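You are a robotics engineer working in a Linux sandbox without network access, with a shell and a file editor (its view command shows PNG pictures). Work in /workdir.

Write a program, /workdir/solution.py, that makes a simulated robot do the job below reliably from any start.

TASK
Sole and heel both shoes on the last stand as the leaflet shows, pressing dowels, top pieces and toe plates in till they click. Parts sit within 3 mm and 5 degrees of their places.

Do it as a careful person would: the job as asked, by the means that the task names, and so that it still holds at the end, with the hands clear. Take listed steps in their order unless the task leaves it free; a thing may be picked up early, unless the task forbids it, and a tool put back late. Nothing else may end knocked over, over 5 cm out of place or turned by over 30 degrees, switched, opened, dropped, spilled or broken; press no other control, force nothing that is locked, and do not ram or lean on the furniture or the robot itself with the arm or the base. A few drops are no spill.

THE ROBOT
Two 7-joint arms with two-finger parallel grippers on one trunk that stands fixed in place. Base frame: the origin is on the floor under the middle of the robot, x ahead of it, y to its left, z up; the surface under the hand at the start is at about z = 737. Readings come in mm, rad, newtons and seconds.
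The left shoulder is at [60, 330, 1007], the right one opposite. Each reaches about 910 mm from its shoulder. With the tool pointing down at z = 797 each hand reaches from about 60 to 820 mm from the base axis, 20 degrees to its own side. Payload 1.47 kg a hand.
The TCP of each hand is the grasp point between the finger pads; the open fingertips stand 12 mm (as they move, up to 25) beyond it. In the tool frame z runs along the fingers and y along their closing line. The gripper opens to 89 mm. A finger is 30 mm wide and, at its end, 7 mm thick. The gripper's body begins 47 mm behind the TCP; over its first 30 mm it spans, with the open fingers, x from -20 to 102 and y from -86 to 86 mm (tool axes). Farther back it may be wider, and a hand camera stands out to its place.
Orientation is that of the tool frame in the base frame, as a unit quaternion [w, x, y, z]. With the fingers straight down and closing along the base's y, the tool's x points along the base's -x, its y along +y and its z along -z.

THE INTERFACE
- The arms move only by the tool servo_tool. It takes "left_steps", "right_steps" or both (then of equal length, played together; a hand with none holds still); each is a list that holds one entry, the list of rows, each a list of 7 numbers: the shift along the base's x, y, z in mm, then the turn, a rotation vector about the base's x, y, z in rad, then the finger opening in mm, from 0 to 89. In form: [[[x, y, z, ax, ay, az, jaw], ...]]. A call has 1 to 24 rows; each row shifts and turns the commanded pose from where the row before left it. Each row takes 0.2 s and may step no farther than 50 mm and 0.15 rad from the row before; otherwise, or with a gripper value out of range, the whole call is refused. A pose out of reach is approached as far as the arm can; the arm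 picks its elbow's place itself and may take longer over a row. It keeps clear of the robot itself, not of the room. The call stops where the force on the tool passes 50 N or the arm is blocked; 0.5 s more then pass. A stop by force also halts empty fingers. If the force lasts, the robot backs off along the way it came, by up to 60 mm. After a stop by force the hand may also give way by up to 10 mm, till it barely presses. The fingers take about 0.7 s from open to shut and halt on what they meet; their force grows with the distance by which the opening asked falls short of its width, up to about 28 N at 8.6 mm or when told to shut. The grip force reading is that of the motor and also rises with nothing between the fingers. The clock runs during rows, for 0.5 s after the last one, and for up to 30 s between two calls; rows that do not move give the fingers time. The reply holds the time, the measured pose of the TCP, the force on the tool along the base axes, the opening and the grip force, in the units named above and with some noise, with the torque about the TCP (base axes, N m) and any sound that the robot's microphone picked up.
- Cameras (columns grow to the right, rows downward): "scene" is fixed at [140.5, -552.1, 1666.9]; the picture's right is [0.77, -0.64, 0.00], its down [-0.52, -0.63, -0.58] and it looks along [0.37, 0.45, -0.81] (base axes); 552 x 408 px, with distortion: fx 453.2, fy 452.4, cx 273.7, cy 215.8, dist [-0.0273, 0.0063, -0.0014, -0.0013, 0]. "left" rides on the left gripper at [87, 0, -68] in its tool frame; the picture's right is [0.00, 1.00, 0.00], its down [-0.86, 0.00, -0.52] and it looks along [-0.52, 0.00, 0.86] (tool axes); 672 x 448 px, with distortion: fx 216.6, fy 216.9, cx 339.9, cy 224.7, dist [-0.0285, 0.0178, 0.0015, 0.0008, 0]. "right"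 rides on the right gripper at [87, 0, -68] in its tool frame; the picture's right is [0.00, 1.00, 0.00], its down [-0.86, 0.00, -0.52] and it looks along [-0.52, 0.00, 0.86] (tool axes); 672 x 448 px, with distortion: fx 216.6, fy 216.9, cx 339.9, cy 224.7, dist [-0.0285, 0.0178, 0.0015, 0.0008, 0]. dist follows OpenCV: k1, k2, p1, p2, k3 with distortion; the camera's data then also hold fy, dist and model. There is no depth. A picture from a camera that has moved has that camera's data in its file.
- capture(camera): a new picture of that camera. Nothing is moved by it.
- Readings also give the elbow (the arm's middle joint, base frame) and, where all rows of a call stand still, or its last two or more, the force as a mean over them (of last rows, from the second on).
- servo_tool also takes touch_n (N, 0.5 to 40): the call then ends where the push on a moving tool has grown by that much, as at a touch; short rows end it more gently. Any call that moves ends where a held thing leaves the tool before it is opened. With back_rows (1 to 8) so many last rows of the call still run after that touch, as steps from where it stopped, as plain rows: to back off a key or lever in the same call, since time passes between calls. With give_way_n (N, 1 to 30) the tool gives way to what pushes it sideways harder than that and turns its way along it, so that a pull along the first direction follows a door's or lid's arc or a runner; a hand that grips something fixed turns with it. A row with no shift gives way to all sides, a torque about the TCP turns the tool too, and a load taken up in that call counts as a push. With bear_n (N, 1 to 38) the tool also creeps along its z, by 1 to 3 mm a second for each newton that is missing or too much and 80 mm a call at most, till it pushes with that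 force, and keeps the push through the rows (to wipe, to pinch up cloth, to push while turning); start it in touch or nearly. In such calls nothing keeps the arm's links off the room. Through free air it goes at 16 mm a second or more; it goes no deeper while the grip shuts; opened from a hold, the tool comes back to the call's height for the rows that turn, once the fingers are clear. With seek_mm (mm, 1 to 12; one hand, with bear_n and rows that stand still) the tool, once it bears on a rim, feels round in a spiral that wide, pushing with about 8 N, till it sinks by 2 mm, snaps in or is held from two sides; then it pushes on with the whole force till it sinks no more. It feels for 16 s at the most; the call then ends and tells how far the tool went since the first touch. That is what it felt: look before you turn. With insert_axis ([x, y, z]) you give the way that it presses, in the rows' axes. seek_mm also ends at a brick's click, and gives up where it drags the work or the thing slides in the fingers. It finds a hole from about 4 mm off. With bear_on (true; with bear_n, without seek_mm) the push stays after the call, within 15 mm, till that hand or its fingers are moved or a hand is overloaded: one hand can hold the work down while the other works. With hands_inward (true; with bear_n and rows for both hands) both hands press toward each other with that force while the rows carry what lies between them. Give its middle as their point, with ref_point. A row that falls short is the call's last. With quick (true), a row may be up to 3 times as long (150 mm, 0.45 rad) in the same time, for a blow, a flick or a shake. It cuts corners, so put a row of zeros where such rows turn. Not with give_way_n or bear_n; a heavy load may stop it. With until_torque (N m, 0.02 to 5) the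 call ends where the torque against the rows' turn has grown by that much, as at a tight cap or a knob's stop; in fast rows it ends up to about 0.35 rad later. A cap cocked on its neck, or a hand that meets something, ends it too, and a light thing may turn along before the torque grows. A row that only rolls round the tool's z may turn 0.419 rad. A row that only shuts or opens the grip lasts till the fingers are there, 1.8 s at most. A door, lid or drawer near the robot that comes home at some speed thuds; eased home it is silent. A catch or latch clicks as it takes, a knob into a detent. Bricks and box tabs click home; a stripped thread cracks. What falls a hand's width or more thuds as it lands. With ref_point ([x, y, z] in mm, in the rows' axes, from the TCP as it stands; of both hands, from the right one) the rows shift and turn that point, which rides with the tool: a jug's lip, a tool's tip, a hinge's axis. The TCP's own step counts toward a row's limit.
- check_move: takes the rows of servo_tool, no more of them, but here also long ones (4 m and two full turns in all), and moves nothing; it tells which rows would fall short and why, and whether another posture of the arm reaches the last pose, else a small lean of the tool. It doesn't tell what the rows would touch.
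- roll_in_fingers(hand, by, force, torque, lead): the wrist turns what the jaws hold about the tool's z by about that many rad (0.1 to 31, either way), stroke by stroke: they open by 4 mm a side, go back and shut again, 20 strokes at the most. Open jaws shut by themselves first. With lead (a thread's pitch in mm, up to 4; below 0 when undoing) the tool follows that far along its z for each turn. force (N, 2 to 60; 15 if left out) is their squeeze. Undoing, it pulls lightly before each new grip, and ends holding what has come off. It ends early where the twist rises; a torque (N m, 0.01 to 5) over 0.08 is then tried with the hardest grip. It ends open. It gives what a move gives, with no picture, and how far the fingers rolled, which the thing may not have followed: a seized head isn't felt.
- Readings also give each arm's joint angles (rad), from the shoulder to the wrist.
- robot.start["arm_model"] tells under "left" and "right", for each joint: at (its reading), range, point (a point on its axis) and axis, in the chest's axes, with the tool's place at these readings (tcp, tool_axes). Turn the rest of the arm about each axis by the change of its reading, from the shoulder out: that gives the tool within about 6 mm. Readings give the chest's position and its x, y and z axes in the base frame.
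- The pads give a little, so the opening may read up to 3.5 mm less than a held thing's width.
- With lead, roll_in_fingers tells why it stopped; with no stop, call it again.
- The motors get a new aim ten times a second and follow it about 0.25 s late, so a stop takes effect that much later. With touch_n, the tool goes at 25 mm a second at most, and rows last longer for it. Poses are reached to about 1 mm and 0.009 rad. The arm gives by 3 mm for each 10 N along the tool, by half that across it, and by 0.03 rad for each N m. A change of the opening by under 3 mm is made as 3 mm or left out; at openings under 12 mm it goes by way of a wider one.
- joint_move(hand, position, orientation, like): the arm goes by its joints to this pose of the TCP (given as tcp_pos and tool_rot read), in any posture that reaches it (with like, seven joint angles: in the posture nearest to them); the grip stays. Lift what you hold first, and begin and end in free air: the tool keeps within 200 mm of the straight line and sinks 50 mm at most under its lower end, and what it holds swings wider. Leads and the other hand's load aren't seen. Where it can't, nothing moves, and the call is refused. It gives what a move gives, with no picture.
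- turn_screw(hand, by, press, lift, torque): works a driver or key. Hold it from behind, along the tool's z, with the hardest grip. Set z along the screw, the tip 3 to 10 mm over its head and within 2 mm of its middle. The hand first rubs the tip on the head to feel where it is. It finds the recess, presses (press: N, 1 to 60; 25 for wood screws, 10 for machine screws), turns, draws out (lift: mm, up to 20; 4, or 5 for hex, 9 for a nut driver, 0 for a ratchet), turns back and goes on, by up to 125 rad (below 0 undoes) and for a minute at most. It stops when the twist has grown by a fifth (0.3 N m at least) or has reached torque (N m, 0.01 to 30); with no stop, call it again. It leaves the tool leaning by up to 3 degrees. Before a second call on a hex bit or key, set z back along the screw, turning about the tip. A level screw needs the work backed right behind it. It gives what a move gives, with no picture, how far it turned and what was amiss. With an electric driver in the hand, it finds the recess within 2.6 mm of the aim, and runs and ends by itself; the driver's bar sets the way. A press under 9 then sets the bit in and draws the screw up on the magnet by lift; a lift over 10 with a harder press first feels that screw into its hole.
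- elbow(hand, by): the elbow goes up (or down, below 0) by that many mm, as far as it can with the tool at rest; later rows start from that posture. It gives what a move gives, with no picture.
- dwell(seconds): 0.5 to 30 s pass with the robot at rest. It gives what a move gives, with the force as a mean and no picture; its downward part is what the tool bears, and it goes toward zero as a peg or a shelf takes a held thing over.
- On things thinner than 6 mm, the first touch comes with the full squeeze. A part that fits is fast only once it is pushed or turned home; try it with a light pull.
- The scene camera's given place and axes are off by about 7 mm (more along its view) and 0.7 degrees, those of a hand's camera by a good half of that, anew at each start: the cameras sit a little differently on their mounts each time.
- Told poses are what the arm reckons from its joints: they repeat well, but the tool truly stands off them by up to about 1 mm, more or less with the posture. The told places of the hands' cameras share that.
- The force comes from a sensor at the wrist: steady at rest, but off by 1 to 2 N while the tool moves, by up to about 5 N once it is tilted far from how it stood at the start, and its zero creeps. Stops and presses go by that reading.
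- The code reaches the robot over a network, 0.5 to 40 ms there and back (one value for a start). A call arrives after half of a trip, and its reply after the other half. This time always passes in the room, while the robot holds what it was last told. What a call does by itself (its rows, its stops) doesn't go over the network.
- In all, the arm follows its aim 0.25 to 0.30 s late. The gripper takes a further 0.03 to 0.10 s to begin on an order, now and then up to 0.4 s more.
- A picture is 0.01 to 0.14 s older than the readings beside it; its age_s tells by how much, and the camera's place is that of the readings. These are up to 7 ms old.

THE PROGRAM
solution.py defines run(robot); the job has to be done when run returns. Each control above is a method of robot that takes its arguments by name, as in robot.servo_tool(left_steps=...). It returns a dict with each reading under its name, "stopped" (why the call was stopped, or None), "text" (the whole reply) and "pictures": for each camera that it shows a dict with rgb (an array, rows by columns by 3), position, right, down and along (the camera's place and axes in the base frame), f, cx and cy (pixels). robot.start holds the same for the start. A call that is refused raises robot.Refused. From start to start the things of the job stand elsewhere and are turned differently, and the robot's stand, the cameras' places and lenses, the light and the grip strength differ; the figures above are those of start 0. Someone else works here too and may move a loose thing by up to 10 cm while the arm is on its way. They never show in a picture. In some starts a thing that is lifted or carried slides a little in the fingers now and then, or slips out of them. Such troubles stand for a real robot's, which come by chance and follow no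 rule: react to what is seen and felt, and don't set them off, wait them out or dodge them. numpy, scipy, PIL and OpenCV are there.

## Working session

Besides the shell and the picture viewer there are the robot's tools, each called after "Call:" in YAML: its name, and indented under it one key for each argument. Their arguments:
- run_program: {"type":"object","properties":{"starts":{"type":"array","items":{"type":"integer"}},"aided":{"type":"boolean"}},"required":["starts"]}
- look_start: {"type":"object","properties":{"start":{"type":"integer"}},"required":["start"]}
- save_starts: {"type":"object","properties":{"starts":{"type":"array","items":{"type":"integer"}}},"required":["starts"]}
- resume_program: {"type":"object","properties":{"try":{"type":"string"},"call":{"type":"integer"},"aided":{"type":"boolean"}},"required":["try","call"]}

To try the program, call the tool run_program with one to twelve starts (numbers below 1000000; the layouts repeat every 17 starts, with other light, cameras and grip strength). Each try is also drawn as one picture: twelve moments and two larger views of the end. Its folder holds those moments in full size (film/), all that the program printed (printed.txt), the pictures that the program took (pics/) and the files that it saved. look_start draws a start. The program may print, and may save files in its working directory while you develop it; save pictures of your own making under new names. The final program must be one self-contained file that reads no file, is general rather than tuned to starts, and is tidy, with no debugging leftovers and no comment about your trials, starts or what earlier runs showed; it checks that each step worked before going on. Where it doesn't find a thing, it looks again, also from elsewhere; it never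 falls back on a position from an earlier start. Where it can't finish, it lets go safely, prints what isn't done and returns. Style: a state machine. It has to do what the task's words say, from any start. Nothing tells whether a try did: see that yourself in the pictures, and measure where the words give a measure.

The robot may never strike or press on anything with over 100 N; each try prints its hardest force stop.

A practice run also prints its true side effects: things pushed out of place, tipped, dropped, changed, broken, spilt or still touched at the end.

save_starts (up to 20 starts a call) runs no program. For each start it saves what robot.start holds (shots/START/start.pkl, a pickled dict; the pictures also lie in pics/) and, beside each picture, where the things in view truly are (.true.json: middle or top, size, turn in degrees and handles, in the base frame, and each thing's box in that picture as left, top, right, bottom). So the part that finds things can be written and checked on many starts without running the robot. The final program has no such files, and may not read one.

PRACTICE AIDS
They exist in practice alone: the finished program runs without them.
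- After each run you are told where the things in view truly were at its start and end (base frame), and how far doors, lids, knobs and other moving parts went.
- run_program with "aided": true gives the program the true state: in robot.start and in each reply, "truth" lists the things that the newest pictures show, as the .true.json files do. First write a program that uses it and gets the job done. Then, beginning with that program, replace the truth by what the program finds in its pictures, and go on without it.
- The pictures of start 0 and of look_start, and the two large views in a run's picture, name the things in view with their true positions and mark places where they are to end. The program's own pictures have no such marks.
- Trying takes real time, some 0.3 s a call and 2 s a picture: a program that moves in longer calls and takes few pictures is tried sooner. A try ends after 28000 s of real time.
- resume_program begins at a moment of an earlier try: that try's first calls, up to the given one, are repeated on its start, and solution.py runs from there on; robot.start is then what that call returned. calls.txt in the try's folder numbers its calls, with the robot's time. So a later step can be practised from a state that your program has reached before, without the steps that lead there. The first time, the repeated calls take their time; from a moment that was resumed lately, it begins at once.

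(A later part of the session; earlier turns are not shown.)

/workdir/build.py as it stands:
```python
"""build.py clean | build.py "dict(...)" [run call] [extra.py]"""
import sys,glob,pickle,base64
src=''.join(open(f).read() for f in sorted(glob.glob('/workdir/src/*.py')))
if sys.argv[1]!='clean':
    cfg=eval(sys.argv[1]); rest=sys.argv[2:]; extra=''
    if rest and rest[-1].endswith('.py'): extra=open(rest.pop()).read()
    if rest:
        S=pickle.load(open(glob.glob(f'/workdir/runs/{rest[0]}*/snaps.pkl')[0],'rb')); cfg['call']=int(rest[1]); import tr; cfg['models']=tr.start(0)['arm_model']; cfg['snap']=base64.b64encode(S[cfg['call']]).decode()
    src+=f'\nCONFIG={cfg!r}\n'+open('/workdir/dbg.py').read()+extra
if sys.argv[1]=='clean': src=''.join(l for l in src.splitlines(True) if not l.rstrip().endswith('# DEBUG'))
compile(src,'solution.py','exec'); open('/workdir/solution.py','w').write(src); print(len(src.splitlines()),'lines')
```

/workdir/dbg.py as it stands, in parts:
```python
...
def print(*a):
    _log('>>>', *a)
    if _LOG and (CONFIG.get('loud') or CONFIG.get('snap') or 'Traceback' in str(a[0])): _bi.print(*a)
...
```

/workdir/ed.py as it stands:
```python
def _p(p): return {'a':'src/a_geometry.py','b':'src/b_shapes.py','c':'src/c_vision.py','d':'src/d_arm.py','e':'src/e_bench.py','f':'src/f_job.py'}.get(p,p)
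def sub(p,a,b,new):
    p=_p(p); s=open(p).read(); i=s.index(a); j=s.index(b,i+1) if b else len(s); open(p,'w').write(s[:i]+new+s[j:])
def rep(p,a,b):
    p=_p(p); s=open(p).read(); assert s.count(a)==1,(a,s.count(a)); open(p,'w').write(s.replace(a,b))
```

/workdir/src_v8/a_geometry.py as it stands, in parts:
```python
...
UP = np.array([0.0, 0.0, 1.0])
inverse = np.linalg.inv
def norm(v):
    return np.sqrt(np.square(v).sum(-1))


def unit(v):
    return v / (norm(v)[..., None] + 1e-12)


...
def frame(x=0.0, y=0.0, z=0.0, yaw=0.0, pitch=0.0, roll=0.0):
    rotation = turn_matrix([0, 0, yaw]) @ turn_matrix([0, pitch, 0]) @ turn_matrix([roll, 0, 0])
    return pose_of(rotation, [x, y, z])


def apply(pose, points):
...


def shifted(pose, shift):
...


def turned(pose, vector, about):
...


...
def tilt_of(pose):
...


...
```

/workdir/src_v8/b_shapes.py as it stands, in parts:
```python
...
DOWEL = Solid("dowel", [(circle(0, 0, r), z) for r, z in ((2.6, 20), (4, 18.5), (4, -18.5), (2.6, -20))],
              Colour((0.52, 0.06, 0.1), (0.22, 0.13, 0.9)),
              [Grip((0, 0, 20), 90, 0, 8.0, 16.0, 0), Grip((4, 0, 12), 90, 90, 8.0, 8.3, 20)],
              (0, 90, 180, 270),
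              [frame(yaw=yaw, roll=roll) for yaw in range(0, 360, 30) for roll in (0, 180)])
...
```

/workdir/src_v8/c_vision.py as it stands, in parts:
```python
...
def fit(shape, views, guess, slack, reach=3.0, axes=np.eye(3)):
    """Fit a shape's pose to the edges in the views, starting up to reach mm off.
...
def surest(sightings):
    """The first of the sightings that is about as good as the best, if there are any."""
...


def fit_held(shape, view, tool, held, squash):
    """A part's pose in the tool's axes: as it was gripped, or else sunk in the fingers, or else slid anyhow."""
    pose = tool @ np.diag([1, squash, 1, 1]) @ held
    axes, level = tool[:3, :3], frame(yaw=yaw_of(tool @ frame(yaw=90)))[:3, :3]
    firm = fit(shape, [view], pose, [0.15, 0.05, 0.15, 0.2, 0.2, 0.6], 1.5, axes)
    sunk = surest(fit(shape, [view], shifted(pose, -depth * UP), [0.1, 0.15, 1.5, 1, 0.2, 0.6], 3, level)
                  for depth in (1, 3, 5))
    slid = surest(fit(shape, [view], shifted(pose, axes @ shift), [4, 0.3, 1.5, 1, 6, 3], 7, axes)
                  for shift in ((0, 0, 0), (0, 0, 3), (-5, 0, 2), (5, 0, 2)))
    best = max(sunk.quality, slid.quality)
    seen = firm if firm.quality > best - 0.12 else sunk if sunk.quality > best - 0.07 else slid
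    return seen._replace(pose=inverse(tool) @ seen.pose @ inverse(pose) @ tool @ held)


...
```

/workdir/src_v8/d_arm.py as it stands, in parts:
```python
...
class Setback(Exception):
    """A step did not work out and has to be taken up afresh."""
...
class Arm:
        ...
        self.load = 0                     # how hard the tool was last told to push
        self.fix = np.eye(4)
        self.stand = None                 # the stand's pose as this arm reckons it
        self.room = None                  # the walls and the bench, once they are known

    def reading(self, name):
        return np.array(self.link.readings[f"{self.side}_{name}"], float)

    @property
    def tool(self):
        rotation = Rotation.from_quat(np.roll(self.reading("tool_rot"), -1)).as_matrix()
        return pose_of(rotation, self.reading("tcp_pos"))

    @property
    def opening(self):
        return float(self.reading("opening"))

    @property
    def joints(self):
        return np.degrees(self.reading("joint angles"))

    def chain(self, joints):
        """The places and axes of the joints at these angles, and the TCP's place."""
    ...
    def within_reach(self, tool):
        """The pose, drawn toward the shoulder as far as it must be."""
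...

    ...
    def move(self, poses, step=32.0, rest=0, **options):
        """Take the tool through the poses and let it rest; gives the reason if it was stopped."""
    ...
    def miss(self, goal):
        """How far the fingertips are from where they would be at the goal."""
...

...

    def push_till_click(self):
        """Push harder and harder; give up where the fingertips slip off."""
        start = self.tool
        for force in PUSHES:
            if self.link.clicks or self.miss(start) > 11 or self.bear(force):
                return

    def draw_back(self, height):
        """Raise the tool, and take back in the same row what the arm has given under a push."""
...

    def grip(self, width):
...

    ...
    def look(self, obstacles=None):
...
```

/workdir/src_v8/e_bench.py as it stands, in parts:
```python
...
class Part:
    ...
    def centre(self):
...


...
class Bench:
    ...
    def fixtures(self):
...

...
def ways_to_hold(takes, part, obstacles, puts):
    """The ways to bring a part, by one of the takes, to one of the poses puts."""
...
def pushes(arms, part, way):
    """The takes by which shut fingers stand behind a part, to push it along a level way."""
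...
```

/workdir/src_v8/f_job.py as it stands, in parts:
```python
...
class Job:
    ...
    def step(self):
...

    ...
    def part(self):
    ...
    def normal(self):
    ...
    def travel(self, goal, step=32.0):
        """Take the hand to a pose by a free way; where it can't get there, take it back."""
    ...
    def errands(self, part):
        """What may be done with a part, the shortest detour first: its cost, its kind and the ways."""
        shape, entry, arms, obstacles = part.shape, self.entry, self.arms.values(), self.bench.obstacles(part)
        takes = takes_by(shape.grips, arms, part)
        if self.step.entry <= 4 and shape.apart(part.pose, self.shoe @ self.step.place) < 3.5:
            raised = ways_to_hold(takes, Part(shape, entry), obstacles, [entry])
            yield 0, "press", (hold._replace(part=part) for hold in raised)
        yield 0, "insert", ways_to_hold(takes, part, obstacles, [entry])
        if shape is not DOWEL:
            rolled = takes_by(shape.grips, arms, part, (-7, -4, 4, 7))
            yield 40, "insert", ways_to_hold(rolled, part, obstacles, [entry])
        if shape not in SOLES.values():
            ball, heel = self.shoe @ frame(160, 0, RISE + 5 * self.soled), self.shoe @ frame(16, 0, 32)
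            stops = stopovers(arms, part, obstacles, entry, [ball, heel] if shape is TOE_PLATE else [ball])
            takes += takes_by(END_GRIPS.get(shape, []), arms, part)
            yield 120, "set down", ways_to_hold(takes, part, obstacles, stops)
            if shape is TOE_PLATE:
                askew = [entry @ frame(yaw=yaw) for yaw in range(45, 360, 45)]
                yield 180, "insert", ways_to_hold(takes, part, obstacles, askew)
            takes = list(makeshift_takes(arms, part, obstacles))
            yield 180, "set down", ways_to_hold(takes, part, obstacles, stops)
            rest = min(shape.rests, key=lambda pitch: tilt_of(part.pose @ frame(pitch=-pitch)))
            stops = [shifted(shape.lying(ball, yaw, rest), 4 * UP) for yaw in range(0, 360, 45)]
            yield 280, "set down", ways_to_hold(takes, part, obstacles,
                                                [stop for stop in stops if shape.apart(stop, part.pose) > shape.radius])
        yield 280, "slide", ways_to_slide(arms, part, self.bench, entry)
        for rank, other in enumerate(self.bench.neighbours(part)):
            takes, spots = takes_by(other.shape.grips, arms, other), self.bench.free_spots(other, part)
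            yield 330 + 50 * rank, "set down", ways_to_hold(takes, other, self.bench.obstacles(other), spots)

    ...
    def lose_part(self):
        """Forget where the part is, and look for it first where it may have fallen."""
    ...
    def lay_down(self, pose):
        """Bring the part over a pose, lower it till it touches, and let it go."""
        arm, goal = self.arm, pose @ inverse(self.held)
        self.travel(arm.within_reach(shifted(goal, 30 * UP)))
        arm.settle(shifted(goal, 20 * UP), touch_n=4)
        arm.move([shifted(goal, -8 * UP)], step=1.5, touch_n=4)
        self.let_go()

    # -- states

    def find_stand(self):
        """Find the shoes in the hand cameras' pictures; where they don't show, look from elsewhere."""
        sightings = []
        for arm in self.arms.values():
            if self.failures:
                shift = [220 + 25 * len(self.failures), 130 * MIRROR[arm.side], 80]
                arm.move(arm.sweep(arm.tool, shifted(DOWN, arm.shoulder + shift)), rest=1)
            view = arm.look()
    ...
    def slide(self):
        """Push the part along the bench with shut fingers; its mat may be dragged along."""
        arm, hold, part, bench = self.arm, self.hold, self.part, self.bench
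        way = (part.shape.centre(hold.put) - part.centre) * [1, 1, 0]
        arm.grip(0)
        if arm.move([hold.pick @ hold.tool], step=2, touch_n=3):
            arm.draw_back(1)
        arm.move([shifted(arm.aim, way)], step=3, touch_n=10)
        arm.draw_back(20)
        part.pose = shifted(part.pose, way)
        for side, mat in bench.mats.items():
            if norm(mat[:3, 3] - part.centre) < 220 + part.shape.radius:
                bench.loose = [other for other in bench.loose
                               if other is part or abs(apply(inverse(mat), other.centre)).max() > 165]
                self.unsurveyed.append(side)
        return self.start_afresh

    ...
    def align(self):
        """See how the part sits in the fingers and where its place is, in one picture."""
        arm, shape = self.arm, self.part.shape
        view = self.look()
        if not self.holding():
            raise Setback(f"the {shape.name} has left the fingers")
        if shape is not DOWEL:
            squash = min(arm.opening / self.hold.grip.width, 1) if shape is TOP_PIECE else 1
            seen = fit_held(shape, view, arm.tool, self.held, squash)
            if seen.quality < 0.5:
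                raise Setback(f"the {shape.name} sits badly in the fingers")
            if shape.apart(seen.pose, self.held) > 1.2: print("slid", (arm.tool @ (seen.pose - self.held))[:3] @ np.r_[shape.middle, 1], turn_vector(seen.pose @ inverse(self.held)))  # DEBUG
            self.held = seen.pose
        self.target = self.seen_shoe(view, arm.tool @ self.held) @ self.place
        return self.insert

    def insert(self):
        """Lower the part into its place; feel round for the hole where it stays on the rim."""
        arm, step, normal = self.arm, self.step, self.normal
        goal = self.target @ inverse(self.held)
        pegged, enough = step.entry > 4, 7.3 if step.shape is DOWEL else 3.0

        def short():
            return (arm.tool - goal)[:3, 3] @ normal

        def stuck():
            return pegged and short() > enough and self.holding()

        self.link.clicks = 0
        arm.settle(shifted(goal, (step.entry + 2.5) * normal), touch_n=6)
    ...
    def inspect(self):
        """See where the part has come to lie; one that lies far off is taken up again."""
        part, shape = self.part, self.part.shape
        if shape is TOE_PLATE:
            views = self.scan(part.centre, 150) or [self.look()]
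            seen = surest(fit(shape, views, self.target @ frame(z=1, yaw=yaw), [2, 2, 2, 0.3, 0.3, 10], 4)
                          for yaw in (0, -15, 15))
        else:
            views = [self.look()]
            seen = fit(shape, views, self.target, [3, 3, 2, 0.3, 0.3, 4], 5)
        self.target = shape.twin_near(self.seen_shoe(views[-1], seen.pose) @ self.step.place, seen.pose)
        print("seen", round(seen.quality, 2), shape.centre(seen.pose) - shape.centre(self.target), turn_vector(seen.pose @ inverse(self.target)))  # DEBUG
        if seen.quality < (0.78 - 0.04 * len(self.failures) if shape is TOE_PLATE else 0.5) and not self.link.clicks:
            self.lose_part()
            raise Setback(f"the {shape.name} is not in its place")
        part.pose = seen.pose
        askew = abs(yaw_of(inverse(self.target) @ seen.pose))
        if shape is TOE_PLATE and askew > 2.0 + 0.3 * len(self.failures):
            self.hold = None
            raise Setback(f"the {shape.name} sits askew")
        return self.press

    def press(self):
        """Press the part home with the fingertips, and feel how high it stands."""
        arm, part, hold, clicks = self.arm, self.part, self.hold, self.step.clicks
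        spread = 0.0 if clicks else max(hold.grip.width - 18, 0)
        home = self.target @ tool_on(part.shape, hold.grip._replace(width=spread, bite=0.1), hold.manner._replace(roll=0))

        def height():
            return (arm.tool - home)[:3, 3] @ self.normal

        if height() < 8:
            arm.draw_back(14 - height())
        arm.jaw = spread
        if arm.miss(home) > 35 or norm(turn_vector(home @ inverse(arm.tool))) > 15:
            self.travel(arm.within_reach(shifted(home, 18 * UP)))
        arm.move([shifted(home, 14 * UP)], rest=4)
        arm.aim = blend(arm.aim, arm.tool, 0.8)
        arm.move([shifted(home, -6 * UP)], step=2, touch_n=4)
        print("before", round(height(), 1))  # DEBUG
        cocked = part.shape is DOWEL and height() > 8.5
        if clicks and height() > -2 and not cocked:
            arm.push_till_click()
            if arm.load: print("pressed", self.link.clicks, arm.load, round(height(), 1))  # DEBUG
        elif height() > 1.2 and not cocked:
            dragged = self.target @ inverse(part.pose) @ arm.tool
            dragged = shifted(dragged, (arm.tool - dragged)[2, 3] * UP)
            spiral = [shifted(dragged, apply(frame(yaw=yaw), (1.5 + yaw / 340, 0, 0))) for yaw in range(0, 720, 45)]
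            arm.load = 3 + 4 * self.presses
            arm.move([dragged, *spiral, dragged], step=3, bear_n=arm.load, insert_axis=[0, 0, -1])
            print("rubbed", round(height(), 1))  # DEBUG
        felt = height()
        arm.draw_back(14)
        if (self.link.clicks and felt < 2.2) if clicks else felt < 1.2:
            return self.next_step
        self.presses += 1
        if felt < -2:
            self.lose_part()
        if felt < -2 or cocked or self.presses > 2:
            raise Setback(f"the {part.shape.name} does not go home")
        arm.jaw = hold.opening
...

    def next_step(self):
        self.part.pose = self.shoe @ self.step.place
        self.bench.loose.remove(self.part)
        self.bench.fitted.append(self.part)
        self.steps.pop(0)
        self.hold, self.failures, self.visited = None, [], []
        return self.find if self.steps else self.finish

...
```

```bash
cd /workdir && python3 - <<'E'
from ed import *
rep('c','''def fit_held(shape, view, tool, held, squash):
    """A part's pose in the tool's axes: as it was gripped, or else sunk in the fingers, or else slid anyhow."""
''','''def fit_held(shape, view, tool, held, bite, squash):
    """A part's pose in the tool's axes: as it was gripped, or else sunk in the fingers, or else slid anyhow."""
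''')
rep('c','''    best = max(sunk.quality, slid.quality)
    seen = firm if firm.quality > best - 0.12 else sunk if sunk.quality > best - 0.07 else slid
''','''    if shape.centre(sunk.pose)[2] < shape.centre(pose)[2] - 0.75 * bite:
        sunk = slid
    best = max(sunk.quality, slid.quality)
    seen = firm if firm.quality > best - 0.12 else sunk if sunk.quality > best - 0.06 else slid
''')
rep('f','fit_held(shape, view, arm.tool, self.held, squash)','fit_held(shape, view, arm.tool, self.held, self.hold.grip.bite, squash)')
rep('f','''    @property
    def soled(self):''','''    @property
    def pegged(self):
        """Whether a peg leads the part to its place; the others are dropped into pockets."""
        return self.step.entry > 4

    @property
    def soled(self):''')
rep('f','if self.step.entry <= 4 and shape.apart','if not self.pegged and shape.apart')
rep('f','''        pegged, enough = step.entry > 4, 7.3 if step.shape is DOWEL else 3.0
''','''        pegged, enough = self.pegged, 7.3 if step.shape is DOWEL else 3.0
''')
rep('f','''    # -- states
''','''    def shove(self, tool, way):
        """Set the shut fingers down at a pose, and push along a level way."""
        arm = self.arm
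        arm.grip(0)
        if arm.move([tool], step=2, touch_n=3):
            arm.draw_back(1)
        arm.move([shifted(arm.aim, way)], step=3, touch_n=10)
        arm.draw_back(20)

    # -- states
''')
rep('f','''        arm, hold, part, bench = self.arm, self.hold, self.part, self.bench
        way = (part.shape.centre(hold.put) - part.centre) * [1, 1, 0]
        arm.grip(0)
        if arm.move([hold.pick @ hold.tool], step=2, touch_n=3):
            arm.draw_back(1)
        arm.move([shifted(arm.aim, way)], step=3, touch_n=10)
        arm.draw_back(20)
''','''        hold, part, bench = self.hold, self.part, self.bench
        way = (part.shape.centre(hold.put) - part.centre) * [1, 1, 0]
        self.shove(hold.pick @ hold.tool, way)
''')
rep('f','''        else:
            views = [self.look()]
            seen = fit(shape, views, self.target, [3, 3, 2, 0.3, 0.3, 4], 5)
''','''        elif self.pegged:
            views = [self.look()]
            seen = fit(shape, views, self.target, [3, 3, 2, 0.3, 0.3, 4], 5)
        else:
            views = [self.look()]
            seen = surest(fit(shape, views, self.target @ frame(*shift), [3, 3, 1, 3, 3, 4], 5)
                          for shift in ((0, 0, 0), (4, 0, 2), (-4, 0, 2), (0, 4, 2), (0, -4, 2)))
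''')
rep('f','''            raise Setback(f"the {shape.name} sits askew")
        return self.press
''','''            raise Setback(f"the {shape.name} sits askew")
        return self.nudge if self.presses and not self.pegged else self.press

    def nudge(self):
        """Push a part that rides on the rim of its pocket in, by its raised edge."""
        arm, shape = self.arm, self.part.shape
        off = (self.part.centre - shape.centre(self.target)) * [1, 1, 0]
        way, raised = -unit(off), Part(shape, self.target @ frame(z=self.step.entry))
        holds = ways_to_hold(pushes([arm], raised, way), raised, self.bench.fixtures(), [raised.pose])
        for hold in sorted(holds, key=lambda hold: hold.cost + 0.3 * arm.miss(hold.pick @ hold.tool))[:1]:
            behind, arm.jaw = shifted(hold.pick @ hold.tool, off - 2 * way), 0.0
            print("nudge", off, round(hold.cost), round(180 - tilt_of(behind)))  # DEBUG
            self.travel(arm.within_reach(shifted(behind, 15 * UP)))
            self.shove(behind, 7.5 * way - off)
        return self.press
''')
rep('f','''        felt = height()
''','''        felt = height() + (0 if clicks else 0.13 * arm.load)
''')
E
cat > x11.py <<'E'

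# induced offsets of pocketed parts
_off = {}
def offset(self, f):
    r = f(self); k = 20 - len(self.steps)
    if k not in _off:
        rng = np.random.default_rng(int(abs(self.bench.stand[0, 3]) * 1000) + k)
        _off[k] = rng.choice([-1, 1]) * rng.uniform(2, 6), rng.normal(0, 0.8), rng.normal(0, 1.0)
        t = self.target @ inverse(self.held); c = self.part.shape.centre(self.target)
        self.target = turned(shifted(self.target, _off[k][0] * t[:3, 0] + _off[k][1] * t[:3, 1]), _off[k][2] * UP, c)
        print('OFFSET', self.part.shape.centre(self.target) - c, round(_off[k][2], 1))
    return r
E
python3 build.py "dict(stop=4, hook=dict(align='offset'))" x11.py
```

```text
2366 lines
```

Call:
run_program:
  starts: [2,8,15,16]

```text
start 2: the program ran to its end; ended at 310 s after 155 calls; force stops 0; side effects: none; picture: runs/044_start2/film.png
truly, at the start (base frame, mm): steel shank middle [447.0, -523.0, 763.0], turned 8.0 degrees; cork filler middle [505.0, -451.0, 763.0], turned 8.0 degrees; leather sole middle [477.0, -266.0, 771.0], turned 8.0 degrees; dark heel lift middle [390.0, -379.0, 764.0], turned 8.0 degrees; pale heel lift middle [588.0, -351.0, 764.0], turned 8.0 degrees; dark heel lift middle [489.0, -365.0, 764.0], turned 8.0 degrees; steel shank middle [416.0, 408.0, 763.0], turned 10.0 degrees; cork filler middle [493.0, 358.0, 763.0], turned 10.0 degrees; leather sole middle [524.0, 174.0, 771.0], turned 10.0 degrees; dark heel lift middle [406.0, 254.0, 764.0], turned 10.0 degrees; pale heel lift middle [603.0, 289.0, 764.0], turned 10.0 degrees; dark heel lift middle [505.0, 272.0, 764.0], turned 10.0 degrees; heel dowel middle [538.0, -508.0, 772.0], turned 8.0 degrees; heel dowel middle [583.0,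 -502.0, 772.0], turned 8.0 degrees; rubber top piece middle [403.0, -466.0, 765.0], turned 8.0 degrees; toe plate middle [633.0, -524.0, 748.0], turned -65.0 degrees
truly, at the end (base frame, mm): steel shank middle [487.0, -103.0, 872.0], turned 1.0 degrees; cork filler middle [561.0, -102.0, 880.0], turned 2.0 degrees; leather sole middle [477.0, -266.0, 771.0], turned 8.0 degrees; dark heel lift middle [390.0, -379.0, 764.0], turned 8.0 degrees; pale heel lift middle [588.0, -351.0, 764.0], turned 8.0 degrees; dark heel lift middle [489.0, -365.0, 764.0], turned 8.0 degrees; steel shank middle [482.0, 17.0, 872.0], turned 2.0 degrees; cork filler middle [558.0, 18.0, 880.0], turned 3.0 degrees; leather sole middle [524.0, 174.0, 771.0], turned 10.0 degrees; dark heel lift middle [406.0, 254.0, 764.0], turned 10.0 degrees; pale heel lift middle [603.0, 289.0, 764.0], turned 10.0 degrees; dark heel lift middle [505.0, 272.0, 764.0], turned 10.0 degrees; rubber top piece middle [403.0, -466.0, 765.0], turned 8.0 degrees; toe plate middle [633.0, -524.0, 748.0], turned -65.0 degrees; heel dowel middle [507.0, 423.0, 772.0], turned 10.0 degrees; heel dowel middle [552.0, 431.0, 772.0], turned 10.0 degrees

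start 8: the program ran to its end; ended at 295 s after 164 calls; force stops 0; side effects: none; picture: runs/044_start8/film.png
truly, at the start (base frame, mm): steel shank middle [563.0, -386.0, 759.0], turned -2.0 degrees; cork filler middle [633.0, -326.0, 759.0], turned -2.0 degrees; leather sole middle [637.0, -139.0, 767.0], turned -2.0 degrees; dark heel lift middle [533.0, -235.0, 760.0], turned -2.0 degrees; pale heel lift middle [732.0, -242.0, 760.0], turned -2.0 degrees; dark heel lift middle [632.0, -239.0, 760.0], turned -2.0 degrees; steel shank middle [473.0, 486.0, 759.0], turned 15.0 degrees; cork filler middle [555.0, 443.0, 759.0], turned 15.0 degrees; leather sole middle [792.0, 203.0, 745.0], turned 77.0 degrees; dark heel lift middle [478.0, 332.0, 760.0], turned 15.0 degrees; pale heel lift middle [671.0, 384.0, 760.0], turned 15.0 degrees; dark heel lift middle [574.0, 358.0, 760.0], turned 15.0 degrees; heel dowel middle [656.0, -388.0, 768.0], turned -2.0 degrees; heel dowel middle [701.0, -389.0, 768.0], turned -2.0 degrees; rubber top piece middle [529.0, -323.0, 762.0], turned -2.0 degrees; toe plate middle [769.0, -348.0, 756.0], turned -140.0 degrees
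truly, at the end (base frame, mm): steel shank middle [599.0, 17.0, 869.0], turned 5.0 degrees; cork filler middle [673.0, 24.0, 876.0], turned 5.0 degrees; leather sole middle [637.0, -139.0, 767.0], turned -2.0 degrees; dark heel lift middle [533.0, -235.0, 760.0], turned -2.0 degrees; pale heel lift middle [732.0, -242.0, 760.0], turned -2.0 degrees; dark heel lift middle [632.0, -239.0, 760.0], turned -2.0 degrees; steel shank middle [586.0, 137.0, 869.0], turned 5.0 degrees; cork filler middle [661.0, 143.0, 876.0], turned 5.0 degrees; leather sole middle [792.0, 203.0, 745.0], turned 77.0 degrees; dark heel lift middle [478.0, 332.0, 760.0], turned 15.0 degrees; pale heel lift middle [671.0, 384.0, 760.0], turned 15.0 degrees; dark heel lift middle [574.0, 358.0, 760.0], turned 15.0 degrees; heel dowel middle [656.0, -388.0, 768.0], turned -2.0 degrees; heel dowel middle [701.0, -389.0, 768.0], turned -2.0 degrees; rubber top piece middle [529.0, -323.0, 762.0], turned -2.0 degrees; toe plate middle [769.0, -348.0, 756.0], turned -140.0 degrees

start 15: the program ran to its end; ended at 316 s after 165 calls; force stops 0; side effects: none; picture: runs/044_start15/film.png
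truly, at the start (base frame, mm): steel shank middle [401.0, -321.0, 766.0], turned 0.0 degrees; cork filler middle [469.0, -258.0, 766.0], turned 0.0 degrees; leather sole middle [468.0, -71.0, 774.0], turned 0.0 degrees; dark heel lift middle [366.0, -170.0, 767.0], turned 0.0 degrees; pale heel lift middle [566.0, -172.0, 767.0], turned 0.0 degrees; dark heel lift middle [466.0, -171.0, 767.0], turned 0.0 degrees; steel shank middle [458.0, 524.0, 766.0], turned 0.0 degrees; cork filler middle [526.0, 461.0, 766.0], turned 0.0 degrees; leather sole middle [525.0, 274.0, 774.0], turned 0.0 degrees; dark heel lift middle [423.0, 374.0, 767.0], turned 0.0 degrees; pale heel lift middle [623.0, 375.0, 767.0], turned 0.0 degrees; dark heel lift middle [523.0, 374.0, 767.0], turned 0.0 degrees; heel dowel middle [494.0, -319.0, 775.0], turned 0.0 degrees; heel dowel middle [539.0, -320.0, 775.0], turned 0.0 degrees; rubber top piece middle [366.0, -258.0, 768.0], turned 0.0 degrees; toe plate middle [286.0, -101.0, 754.0], turned -155.0 degrees
truly, at the end (base frame, mm): steel shank middle [464.0, 35.0, 875.0], turned 0.0 degrees; cork filler middle [538.0, 35.0, 883.0], turned 1.0 degrees; leather sole middle [468.0, -71.0, 774.0], turned 0.0 degrees; dark heel lift middle [366.0, -170.0, 767.0], turned 0.0 degrees; pale heel lift middle [566.0, -172.0, 767.0], turned 0.0 degrees; dark heel lift middle [466.0, -171.0, 767.0], turned 0.0 degrees; steel shank middle [463.0, 156.0, 875.0], turned 0.0 degrees; cork filler middle [539.0, 155.0, 883.0], turned -2.0 degrees; leather sole middle [525.0, 274.0, 774.0], turned 0.0 degrees; dark heel lift middle [423.0, 374.0, 767.0], turned 0.0 degrees; pale heel lift middle [623.0, 375.0, 767.0], turned 0.0 degrees; dark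 heel lift middle [523.0, 374.0, 767.0], turned 0.0 degrees; heel dowel middle [494.0, -319.0, 775.0], turned 0.0 degrees; heel dowel middle [539.0, -320.0, 775.0], turned 0.0 degrees; rubber top piece middle [366.0, -258.0, 768.0], turned 0.0 degrees; toe plate middle [286.0, -101.0, 754.0], turned -155.0 degrees

start 16: the program ran to its end; ended at 310 s after 154 calls; force stops 0; side effects: none; picture: runs/044_start16/film.png
truly, at the start (base frame, mm): steel shank middle [377.0, -506.0, 760.0], turned -1.0 degrees; cork filler middle [446.0, -445.0, 760.0], turned -1.0 degrees; leather sole middle [448.0, -258.0, 769.0], turned -1.0 degrees; dark heel lift middle [345.0, -356.0, 762.0], turned -1.0 degrees; pale heel lift middle [545.0, -361.0, 762.0], turned -1.0 degrees; dark heel lift middle [445.0, -358.0, 762.0], turned -1.0 degrees; steel shank middle [484.0, 384.0, 760.0], turned -12.0 degrees; cork filler middle [537.0, 309.0, 760.0], turned -12.0 degrees; leather sole middle [628.0, -34.0, 746.0], turned -16.0 degrees; dark heel lift middle [419.0, 245.0, 762.0], turned -12.0 degrees; pale heel lift middle [615.0, 205.0, 762.0], turned -12.0 degrees; dark heel lift middle [517.0, 225.0, 762.0], turned -12.0 degrees; heel dowel middle [470.0, -507.0, 770.0], turned -1.0 degrees; heel dowel middle [515.0, -508.0, 770.0], turned -1.0 degrees; rubber top piece middle [343.0, -444.0, 763.0], turned -1.0 degrees; toe plate middle [329.0, -582.0, 749.0], turned -113.0 degrees
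truly, at the end (base frame, mm): steel shank middle [433.0, -142.0, 870.0], turned -1.0 degrees; cork filler middle [507.0, -142.0, 877.0], turned -1.0 degrees; leather sole middle [448.0, -258.0, 769.0], turned -1.0 degrees; dark heel lift middle [345.0, -356.0, 762.0], turned -1.0 degrees; pale heel lift middle [545.0, -361.0, 762.0], turned -1.0 degrees; dark heel lift middle [445.0, -358.0, 762.0], turned -1.0 degrees; steel shank middle [429.0, -21.0, 871.0], turned 179.0 degrees; cork filler middle [509.0, -23.0, 877.0], turned 1.0 degrees; leather sole middle [628.0, -34.0, 746.0], turned -16.0 degrees; dark heel lift middle [419.0, 245.0, 762.0], turned -12.0 degrees; pale heel lift middle [615.0, 205.0, 762.0], turned -12.0 degrees; dark heel lift middle [517.0, 225.0, 762.0], turned -12.0 degrees; heel dowel middle [470.0, -507.0, 770.0], turned -1.0 degrees; heel dowel middle [515.0, -508.0, 770.0], turned -1.0 degrees; rubber top piece middle [343.0, -444.0, 763.0], turned -1.0 degrees; toe plate middle [329.0, -582.0, 749.0], turned -113.0 degrees
```

```bash
cd /workdir && ./sm.py 044 -a 520 | sed -E 's/seen ([0-9.]+) (\[[^]]*\]) \[[^]]*\]/\1\2/g'
```

```text
# 044_start2 L2 calls 155 pics 32 real 327 steps 4
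  0 shank R #0: | OFFSET [-3.3 0.5 -0.6] -1.1 | sh 3.5 | 0.94[-6.2 -0.4 -0.4] | before 2.1 | rubbed 0.6
  1 shank L #63: | OFFSET [5.8 -0.0 1.1] 0.3 | sh 4.2 | 0.89[3.9 -0.4 1.1] | before 2.7 | rubbed 0.4
  2 cork filler L #88: | OFFSET [0.0 4.6 0.0] -0.3 | sh 4.1 | 0.96[-0.1 5.7 0.9] | before 3.2 | rubbed 3.8 | 0.96[-0.8 6.3 1.9] | nudge [-0.8 6.3 0.] 55 0 | before -0.4
  3 cork filler R #122: | OFFSET [-0.4 5.4 0.0] -0.5 | sh 4.7 | 0.91[-0.0 7.1 1.2] | before 3.2 | rubbed 3.9 | 0.95[-1.0 5.4 2.1] | nudge [-1.0 5.4 0.] 45 0 | before -0.5
  4 dowel R #155:
# 044_start8 L8 calls 164 pics 31 real 318 steps 4
  0 shank R #0: | OFFSET [-4.7 -0.5 -0.9] 0.6 | sh 4.7 | 0.87[-7.3 -1.3 -0.5] | before 2.9 | rubbed 1.3 | 0.96[-0.5 -0.0 -0.3] | nudge [-0.5 -0.0 -0.] 63 0 | before 0.3
  1 shank L #85: | OFFSET [-3.7 -1.1 -0.8] 1.0 | sh 4.1 | 0.94[-5.6 -0.7 -0.3] | before 2.3 | rubbed 0.6
  2 cork filler L #117: | OFFSET [1.3 -4.1 -0.0] 2.2 | sh 5.1 | 0.88[1.2 -3.2 1.6] | before 3.1 | rubbed 0.4
  3 cork filler R #144: | OFFSET [0.1 2.3 0.3] 0.1 | sh 4.5 | 0.86[0.1 1.0 1.1] | before 0.1
  4 dowel R #164:
# 044_start15 L15 calls 165 pics 32 real 341 steps 4
  0 shank R #0: | OFFSET [-4.9 -0.9 -0.9] -0.4 | sh 4.4 | 0.91[-5.7 -0.5 -0.6] | before 2.6 | rubbed 0.7
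  1 shank L #69: | slid [-2.6 -0.0 -0.3] [-0.0 -1.4 1.7] | OFFSET [4.1 0.9 0.9] 0.7 | sh 4.0 | 0.95[3.7 0.0 0.8] | before 2.5 | rubbed 0.7
  2 cork filler L #97: | OFFSET [-0.0 -5.6 -0.0] 0.8 | sh 4.6 | 0.91[-0.5 -3.3 1.8] | before 3.2 | rubbed 5.6 | 0.92[-0.7 -3.5 1.7] | nudge [-0.7 -3.5 0.] 29 0 | before -0.2
  3 cork filler R #131: | slid [0.0 -0.0 -1.5] [0. -0.1 0.0] | OFFSET [1.6 4.0 -0.0] 1.7 | sh 3.2 | 0.87[1.7 3.8 2.9] | before 3.6 | rubbed 5.1 | 0.94[-1.0 1.9 1.9] | nudge [-1.0 1.9 0.] 73 0 | before -0.2
  4 dowel R #165:
# 044_start16 L16 calls 154 pics 35 real 331 steps 4
  0 shank R #0: | OFFSET [-4.9 0.1 -1.0] -1.1 | sh 3.8 | 0.9[-7.7 -0.0 -0.5] | before 2.3 | rubbed 0.4
  1 shank L #61: | THUD | Setback: the held thing left the tool; the commanded pose is now the m | SEARCH | OFFSET [-5.2 1.3 1.2] 0.0 | sh 1.4 | 0.93[-6.8 1.4 2.6] | before 3.2 | rubbed 0.5
  2 cork filler L #97: | OFFSET [0.4 4.4 0.0] 0.1 | sh 4.6 | 0.95[0.5 5.5 1.2] | before 2.7 | rubbed 3.5 | 0.95[-0.6 6.1 2.0] | nudge [-0.6 6.1 0.] 69 0 | before -0.6
  3 cork filler R #131: | OFFSET [0.3 2.3 -0.0] -0.3 | sh 5.0 | 0.87[-0.8 2.0 1.5] | before -0.1
  4 dowel R #154:
```

```bash
cd /workdir && python3 - <<'E'
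from ed import *
rep('f','''        return self.nudge if self.presses and not self.pegged else self.press
''','''        off = norm((part.centre - shape.centre(self.target))[:2])
        return self.nudge if off > 2.5 - 0.7 * self.presses and not self.pegged else self.press
''')
sub('f','''        print("before", round(height(), 1))  # DEBUG''','''    def next_step''','''        felt = height()
        print("before", round(height(), 1))  # DEBUG
        absent, cocked = felt < -2, part.shape is DOWEL and felt > 8.5
        if clicks and not (absent or cocked):
            arm.push_till_click()
            if arm.load: print("pressed", self.link.clicks, arm.load, round(height(), 1))  # DEBUG
        seated = self.link.clicks and height() < 2.2 if clicks else not absent and felt < 1.2 + 0.15 * self.presses
        if not (clicks or seated or absent):
            arm.rub(self.target @ inverse(part.pose) @ arm.tool, 3 + 3 * self.presses)
            print("rubbed", round(height(), 1))  # DEBUG
        arm.draw_back(14)
        if seated:
            return self.next_step
        self.presses += 1
        if absent:
            self.lose_part()
        if absent or cocked or self.presses > (2 if clicks else 3):
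            raise Setback(f"the {part.shape.name} does not go home")
        arm.jaw = hold.opening
        arm.move([arm.within_reach(shifted(home, 22 * UP))], rest=3)
        return self.press if part.shape is DOWEL else self.inspect

''')
rep('d','''    def push_till_click(self):''','''    def rub(self, goal, force):
        """Bear on what the tool touches, and draw it toward a pose and in circles round that."""
        goal = shifted(goal, (self.tool - goal)[2, 3] * UP)
        spiral = [shifted(goal, apply(frame(yaw=yaw), (1.5 + yaw / 340, 0, 0))) for yaw in range(0, 720, 45)]
        self.load = force
        self.move([goal, *spiral, goal], step=3, bear_n=force, insert_axis=[0, 0, -1])

    def push_till_click(self):''')
E
sed -n '/def press/,/def next_step/p' src/f_job.py; grep -h ">>> before -" runs/0{34,39,43}_*/log.txt | sort | uniq -c | sort -k4 -n | head -5;  grep -h ">>> pressed" runs/0{34,39,43}_*/log.txt | awk '{print $3,$5}' | sort -k2 -n | head -8 | tr '\n' ';'
```

```text
    def press(self):
        """Press the part home with the fingertips, and feel how high it stands."""
        arm, part, hold, clicks = self.arm, self.part, self.hold, self.step.clicks
        spread = 0.0 if clicks else max(hold.grip.width - 18, 0)
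        home = self.target @ tool_on(part.shape, hold.grip._replace(width=spread, bite=0.1), hold.manner._replace(roll=0))

        def height():
            return (arm.tool - home)[:3, 3] @ self.normal

        if height() < 8:
            arm.draw_back(14 - height())
        arm.jaw = spread
        if arm.miss(home) > 35 or norm(turn_vector(home @ inverse(arm.tool))) > 15:
            self.travel(arm.within_reach(shifted(home, 18 * UP)))
        arm.move([shifted(home, 14 * UP)], rest=4)
        arm.aim = blend(arm.aim, arm.tool, 0.8)
        arm.move([shifted(home, -6 * UP)], step=2, touch_n=4)
        felt = height()
        print("before", round(height(), 1))  # DEBUG
        absent, cocked = felt < -2, part.shape is DOWEL and felt > 8.5
        if clicks and not (absent or cocked):
            arm.push_till_click()
            if arm.load: print("pressed", self.link.clicks, arm.load, round(height(), 1))  # DEBUG
        seated = self.link.clicks and height() < 2.2 if clicks else not absent and felt < 1.2 + 0.15 * self.presses
        if not (clicks or seated or absent):
            arm.rub(self.target @ inverse(part.pose) @ arm.tool, 3 + 3 * self.presses)
            print("rubbed", round(height(), 1))  # DEBUG
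        arm.draw_back(14)
        if seated:
            return self.next_step
        self.presses += 1
        if absent:
            self.lose_part()
        if absent or cocked or self.presses > (2 if clicks else 3):
            raise Setback(f"the {part.shape.name} does not go home")
        arm.jaw = hold.opening
        arm.move([arm.within_reach(shifted(home, 22 * UP))], rest=3)
        return self.press if part.shape is DOWEL else self.inspect

    def next_step(self):
      1 >>> before -1.0
      3 >>> before -0.9
      6 >>> before -0.8
      5 >>> before -0.7
     10 >>> before -0.6
0 -27.3;1 -3.6;1 -2.7;1 -2.7;1 -2.7;1 -2.4;1 -2.3;1 -2.2;
```

```bash
cd /workdir && python3 build.py "dict(stop=4, hook=dict(align='offset'))" x11.py
```

```text
2371 lines
```

Call:
run_program:
  starts: [5,10,16]

```text
start 5: the program ran to its end; ended at 325 s after 168 calls; force stops 0; side effects: none; picture: runs/045_start5/film.png
truly, at the start (base frame, mm): steel shank middle [484.0, -445.0, 751.0], turned 5.0 degrees; cork filler middle [545.0, -377.0, 751.0], turned 5.0 degrees; leather sole middle [527.0, -190.0, 759.0], turned 5.0 degrees; dark heel lift middle [435.0, -299.0, 752.0], turned 5.0 degrees; pale heel lift middle [634.0, -281.0, 752.0], turned 5.0 degrees; dark heel lift middle [534.0, -290.0, 752.0], turned 5.0 degrees; steel shank middle [564.0, 448.0, 751.0], turned -10.0 degrees; cork filler middle [619.0, 374.0, 751.0], turned -10.0 degrees; leather sole middle [749.0, 155.0, 752.0], turned -179.0 degrees; dark heel lift middle [502.0, 307.0, 752.0], turned -10.0 degrees; pale heel lift middle [699.0, 271.0, 752.0], turned -10.0 degrees; dark heel lift middle [600.0, 289.0, 752.0], turned -10.0 degrees; heel dowel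 middle [576.0, -435.0, 760.0], turned 5.0 degrees; heel dowel middle [621.0, -431.0, 760.0], turned 5.0 degrees; rubber top piece middle [442.0, -387.0, 754.0], turned 5.0 degrees; toe plate middle [543.0, -504.0, 739.0], turned 148.0 degrees
truly, at the end (base frame, mm): steel shank middle [542.0, -79.0, 861.0], turned 0.0 degrees; cork filler middle [616.0, -79.0, 868.0], turned -1.0 degrees; leather sole middle [527.0, -190.0, 759.0], turned 5.0 degrees; dark heel lift middle [435.0, -299.0, 752.0], turned 5.0 degrees; pale heel lift middle [634.0, -281.0, 752.0], turned 5.0 degrees; dark heel lift middle [534.0, -290.0, 752.0], turned 5.0 degrees; steel shank middle [542.0, 41.0, 861.0], turned -1.0 degrees; cork filler middle [618.0, 41.0, 868.0], turned -1.0 degrees; leather sole middle [749.0, 155.0, 752.0], turned -179.0 degrees; dark heel lift middle [502.0, 307.0, 752.0], turned -10.0 degrees; pale heel lift middle [699.0, 271.0, 752.0], turned -10.0 degrees; dark heel lift middle [600.0, 289.0, 752.0], turned -10.0 degrees; heel dowel middle [576.0, -435.0, 760.0], turned 5.0 degrees; heel dowel middle [621.0, -431.0, 760.0], turned 5.0 degrees; rubber top piece middle [442.0, -387.0, 754.0], turned 5.0 degrees; toe plate middle [543.0, -504.0, 739.0], turned 148.0 degrees

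start 10: the program ran to its end; ended at 379 s after 212 calls; force stops 0; side effects: none; picture: runs/045_start10/film.png
truly, at the start (base frame, mm): steel shank middle [585.0, -346.0, 768.0], turned 6.0 degrees; cork filler middle [646.0, -276.0, 768.0], turned 6.0 degrees; leather sole middle [625.0, -90.0, 776.0], turned 6.0 degrees; dark heel lift middle [534.0, -200.0, 769.0], turned 6.0 degrees; pale heel lift middle [733.0, -180.0, 769.0], turned 6.0 degrees; dark heel lift middle [634.0, -190.0, 769.0], turned 6.0 degrees; steel shank middle [531.0, 525.0, 768.0], turned 14.0 degrees; cork filler middle [612.0, 480.0, 768.0], turned 14.0 degrees; leather sole middle [656.0, 298.0, 776.0], turned 14.0 degrees; dark heel lift middle [533.0, 371.0, 769.0], turned 14.0 degrees; pale heel lift middle [727.0, 420.0, 769.0], turned 14.0 degrees; dark heel lift middle [630.0, 395.0, 769.0], turned 14.0 degrees; heel dowel middle [677.0, -335.0, 777.0], turned 6.0 degrees; heel dowel middle [722.0, -330.0, 777.0], turned 6.0 degrees; rubber top piece middle [543.0, -288.0, 771.0], turned 6.0 degrees; toe plate middle [633.0, -398.0, 756.0], turned -17.0 degrees
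truly, at the end (base frame, mm): steel shank middle [620.0, 27.0, 878.0], turned 4.0 degrees; cork filler middle [694.0, 34.0, 885.0], turned 4.0 degrees; leather sole middle [625.0, -90.0, 776.0], turned 6.0 degrees; dark heel lift middle [534.0, -200.0, 769.0], turned 6.0 degrees; pale heel lift middle [733.0, -180.0, 769.0], turned 6.0 degrees; dark heel lift middle [634.0, -190.0, 769.0], turned 6.0 degrees; steel shank middle [608.0, 147.0, 878.0], turned 6.0 degrees; cork filler middle [684.0, 153.0, 885.0], turned 4.0 degrees; leather sole middle [656.0, 298.0, 776.0], turned 14.0 degrees; dark heel lift middle [533.0, 371.0, 769.0], turned 14.0 degrees; pale heel lift middle [727.0, 420.0, 769.0], turned 14.0 degrees; dark heel lift middle [630.0, 395.0, 769.0], turned 14.0 degrees; heel dowel middle [677.0, -335.0, 777.0], turned 6.0 degrees; heel dowel middle [722.0, -330.0, 777.0], turned 6.0 degrees; rubber top piece middle [543.0, -288.0, 771.0], turned 6.0 degrees; toe plate middle [633.0, -398.0, 756.0], turned -17.0 degrees

start 16: the program ran to its end; ended at 298 s after 159 calls; force stops 0; side effects: none; picture: runs/045_start16/film.png
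truly, at the start (base frame, mm): steel shank middle [377.0, -506.0, 760.0], turned -1.0 degrees; cork filler middle [446.0, -445.0, 760.0], turned -1.0 degrees; leather sole middle [448.0, -258.0, 769.0], turned -1.0 degrees; dark heel lift middle [345.0, -356.0, 762.0], turned -1.0 degrees; pale heel lift middle [545.0, -361.0, 762.0], turned -1.0 degrees; dark heel lift middle [445.0, -358.0, 762.0], turned -1.0 degrees; steel shank middle [484.0, 384.0, 760.0], turned -12.0 degrees; cork filler middle [537.0, 309.0, 760.0], turned -12.0 degrees; leather sole middle [628.0, -34.0, 746.0], turned -16.0 degrees; dark heel lift middle [419.0, 245.0, 762.0], turned -12.0 degrees; pale heel lift middle [615.0, 205.0, 762.0], turned -12.0 degrees; dark heel lift middle [517.0, 225.0, 762.0], turned -12.0 degrees; heel dowel middle [470.0, -507.0, 770.0], turned -1.0 degrees; heel dowel middle [515.0, -508.0, 770.0], turned -1.0 degrees; rubber top piece middle [343.0, -444.0, 763.0], turned -1.0 degrees; toe plate middle [329.0, -582.0, 749.0], turned -113.0 degrees
truly, at the end (base frame, mm): steel shank middle [433.0, -142.0, 870.0], turned -1.0 degrees; cork filler middle [508.0, -143.0, 877.0], turned 0.0 degrees; leather sole middle [448.0, -258.0, 769.0], turned -1.0 degrees; dark heel lift middle [345.0, -356.0, 762.0], turned -1.0 degrees; pale heel lift middle [545.0, -361.0, 762.0], turned -1.0 degrees; dark heel lift middle [445.0, -358.0, 762.0], turned -1.0 degrees; steel shank middle [434.0, -22.0, 870.0], turned -1.0 degrees; cork filler middle [509.0, -23.0, 877.0], turned -1.0 degrees; leather sole middle [628.0, -34.0, 746.0], turned -16.0 degrees; dark heel lift middle [419.0, 245.0, 762.0], turned -12.0 degrees; pale heel lift middle [615.0,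 205.0, 762.0], turned -12.0 degrees; dark heel lift middle [517.0, 225.0, 762.0], turned -12.0 degrees; heel dowel middle [470.0, -507.0, 770.0], turned -1.0 degrees; heel dowel middle [515.0, -508.0, 770.0], turned -1.0 degrees; rubber top piece middle [343.0, -444.0, 763.0], turned -1.0 degrees; toe plate middle [329.0, -582.0, 749.0], turned -113.0 degrees
```

```bash
cd /workdir && ./sm.py 045 -a 520 | sed -E 's/seen ([0-9.]+) (\[[^]]*\]) \[[^]]*\]/\1\2/g'
```

```text
# 045_start5 L5 calls 168 pics 36 real 344 steps 4
  0 shank R #0: | OFFSET [3.7 -1.3 0.7] -2.4 | sh 4.4 | 0.92[3.0 -0.6 0.8] | before 2.7 | rubbed 0.7 | 0.96[-0.0 -0.0 -0.1] | before -0.1
  1 shank L #73: | THUD | Setback: the held thing left the tool; the commanded pose is now the m | SEARCH | OFFSET [-3.1 -0.2 -0.6] -1.3 | sh 4.4 | 0.94[-1.9 0.0 -1.0] | before -0.1
  2 cork filler L #115: | OFFSET [-0.1 -2.9 -0.0] -0.3 | sh 4.4 | 0.95[-0.5 -2.0 1.0] | before 2.4 | rubbed 4.3 | 0.91[0.4 -4.3 1.3] | nudge [0.4 -4.3 0.] 52 0 | before -0.6
  3 cork filler R #147: | slid [-0.0 0.0 -2.1] [0. -0.0 0.0] | OFFSET [-2.1 2.1 -0.] -0.6 | sh 3.2 | 0.89[-0.9 0.4 0.9] | before -0.1
  4 dowel R #168:
# 045_start10 L10 calls 212 pics 36 real 378 steps 4
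  0 shank R #0: | SEARCH | Setback: the held thing left the tool; the commanded pose is now the m | SEARCH | OFFSET [-5.2 0.6 -1.1] -1.4 | sh 3.3 | 0.9[-6.8 -0.2 -0.9] | nudge [-6.8 -0.2 -0.] 59 0 | before -0.3
  1 shank L #127: | OFFSET [-3.4 -2.7 -0.7] -0.7 | sh 3.9 | 0.85[-6.2 -2.6 -0.3] | nudge [-6.2 -2.6 -0.] 41 20 | before -0.3
  2 cork filler L #157: | OFFSET [-0.3 -4.2 -0.0] 0.4 | sh 4.2 | 0.92[-0.3 -3.1 1.1] | nudge [-0.3 -3.1 0.] 38 0 | before -0.5
  3 cork filler R #186: | HOLD r 101 52 (0, 0, -8, 0) | OFFSET [5.0 0.2 0.6] -0.1 | sh 3.7 | 0.87[2.9 -0.2 1.1] | nudge [2.9 -0.2 0.] 72 20 | before -0.6
  4 dowel R #212:
# 045_start16 L16 calls 159 pics 32 real 320 steps 4
  0 shank R #0: | OFFSET [4.6 -1.2 0.9] 0.5 | sh 3.7 | 0.93[2.9 -0.2 1.] | before 2.5 | rubbed 0.4 | 0.96[-0.1 0.2 -0.3] | before -0.2
  1 shank L #71: | OFFSET [4.8 0.1 0.9] 0.1 | sh 4.1 | 0.89[3.3 0.3 1.2] | before 2.7 | rubbed 0.2 | 0.96[-0.0 0.0 -0.3] | before -0.3
  2 cork filler L #96: | OFFSET [-0.2 -4.5 0.0] -0.1 | sh 4.6 | 0.9[0.2 -3.4 1.5] | nudge [0.2 -3.4 0.] 76 0 | before -0.6
  3 cork filler R #126: | OFFSET [0.5 5.1 0.0] -1.0 | sh 4.8 | 0.89[-0.3 4.0 1.0] | nudge [-0.3 4.0 0.] 38 0 | before -0.2
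  4 dowel R #159:
```

```bash
cd /workdir && rm -rf src_v8 && cp -r src src_v8 && python3 build.py "dict(drops=range(20), seed=3, cap=1900, looks=10, hook=dict(carry='drop',give_up='skip_on',search='count_search'))" x9.py; cat ds.py
```

```text
2408 lines
#!/usr/bin/env python3
# ds.py run[/start] [width]: drop-test summary, only steps that gave up or had many setbacks
import sys,re,glob
from collections import Counter
pat=sys.argv[1].replace('/','_start'); W=int(sys.argv[2]) if len(sys.argv)>2 else 330; drops=Counter(); fails=Counter()
SHORT={'there is no way':'NOWAY','not where it was':'notthere','does not lie as':'lies','do not get round':'notround','grip has missed':'missed','does not go in':'notin','does not go home':'nothome','sits badly':'badly','left the':'SLIP','askew':'askew','not in its place':'notplace','met something':'MET','force on the tool':'TOUCH','not get there':'noreach','blocked':'BLOCKED'}
for d in sorted(glob.glob('/workdir/runs/'+pat) or glob.glob('/workdir/runs/'+pat+'_*'),key=lambda d:int(d.split('start')[-1])):
    steps={}
    for l in open(d+'/log.txt'):
        m=re.match(r'== (\w+) \[(\d+)\] (.*) (left|right) call (\d+)',l)
        if m:
            name=m[3]; cur=steps.setdefault(int(m[2]),[name,f'{m[4][0].upper()} #{m[5]}'])
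            if m[1]=='search': cur.append('S')
        elif l.startswith('>>>'):
            t=re.sub(r'\s+',' ',l[4:].strip()).replace('[ ','[').replace(' ]',']').replace('.','')
            if t.startswith('DROP'): drops[name]+=1; cur.append('D'+t[5:])
            elif t.startswith(('FOUND','FALSE')): cur.append(re.sub(r' err \[(-?[01] ?){3}\]','',t).replace('FOUND ','F'))
            elif t.startswith('GIVE'): fails[name]+=1; cur.append('GIVEUP')
            elif 'via' in t: cur.append('via-'+t.split('via ')[1][:3])
            elif t.startswith('Setback') and 'dropped' not in t: cur.append('!'+next((v for k,v in SHORT.items() if k in t),t[9:50]))
            elif t.startswith('Traceback'): cur.append('!!!CRASH')
        elif 'leant' in l: cur.append('!!!LEANT')
    print('#',d.split('/')[-1])
    for k,v in steps.items():
        t=' '.join(v); t=re.sub(r'(S ){2,}',lambda m:f'S{len(m[0])//2} ',t)
        if 'GIVEUP' in t or t.count('!')>2 or '-a' in sys.argv: print(' ',k,t if len(t)<W else t[:W-40]+'…'+t[-38:])
print({k:f'{fails[k]}/{v}' for k,v in drops.items()})
```

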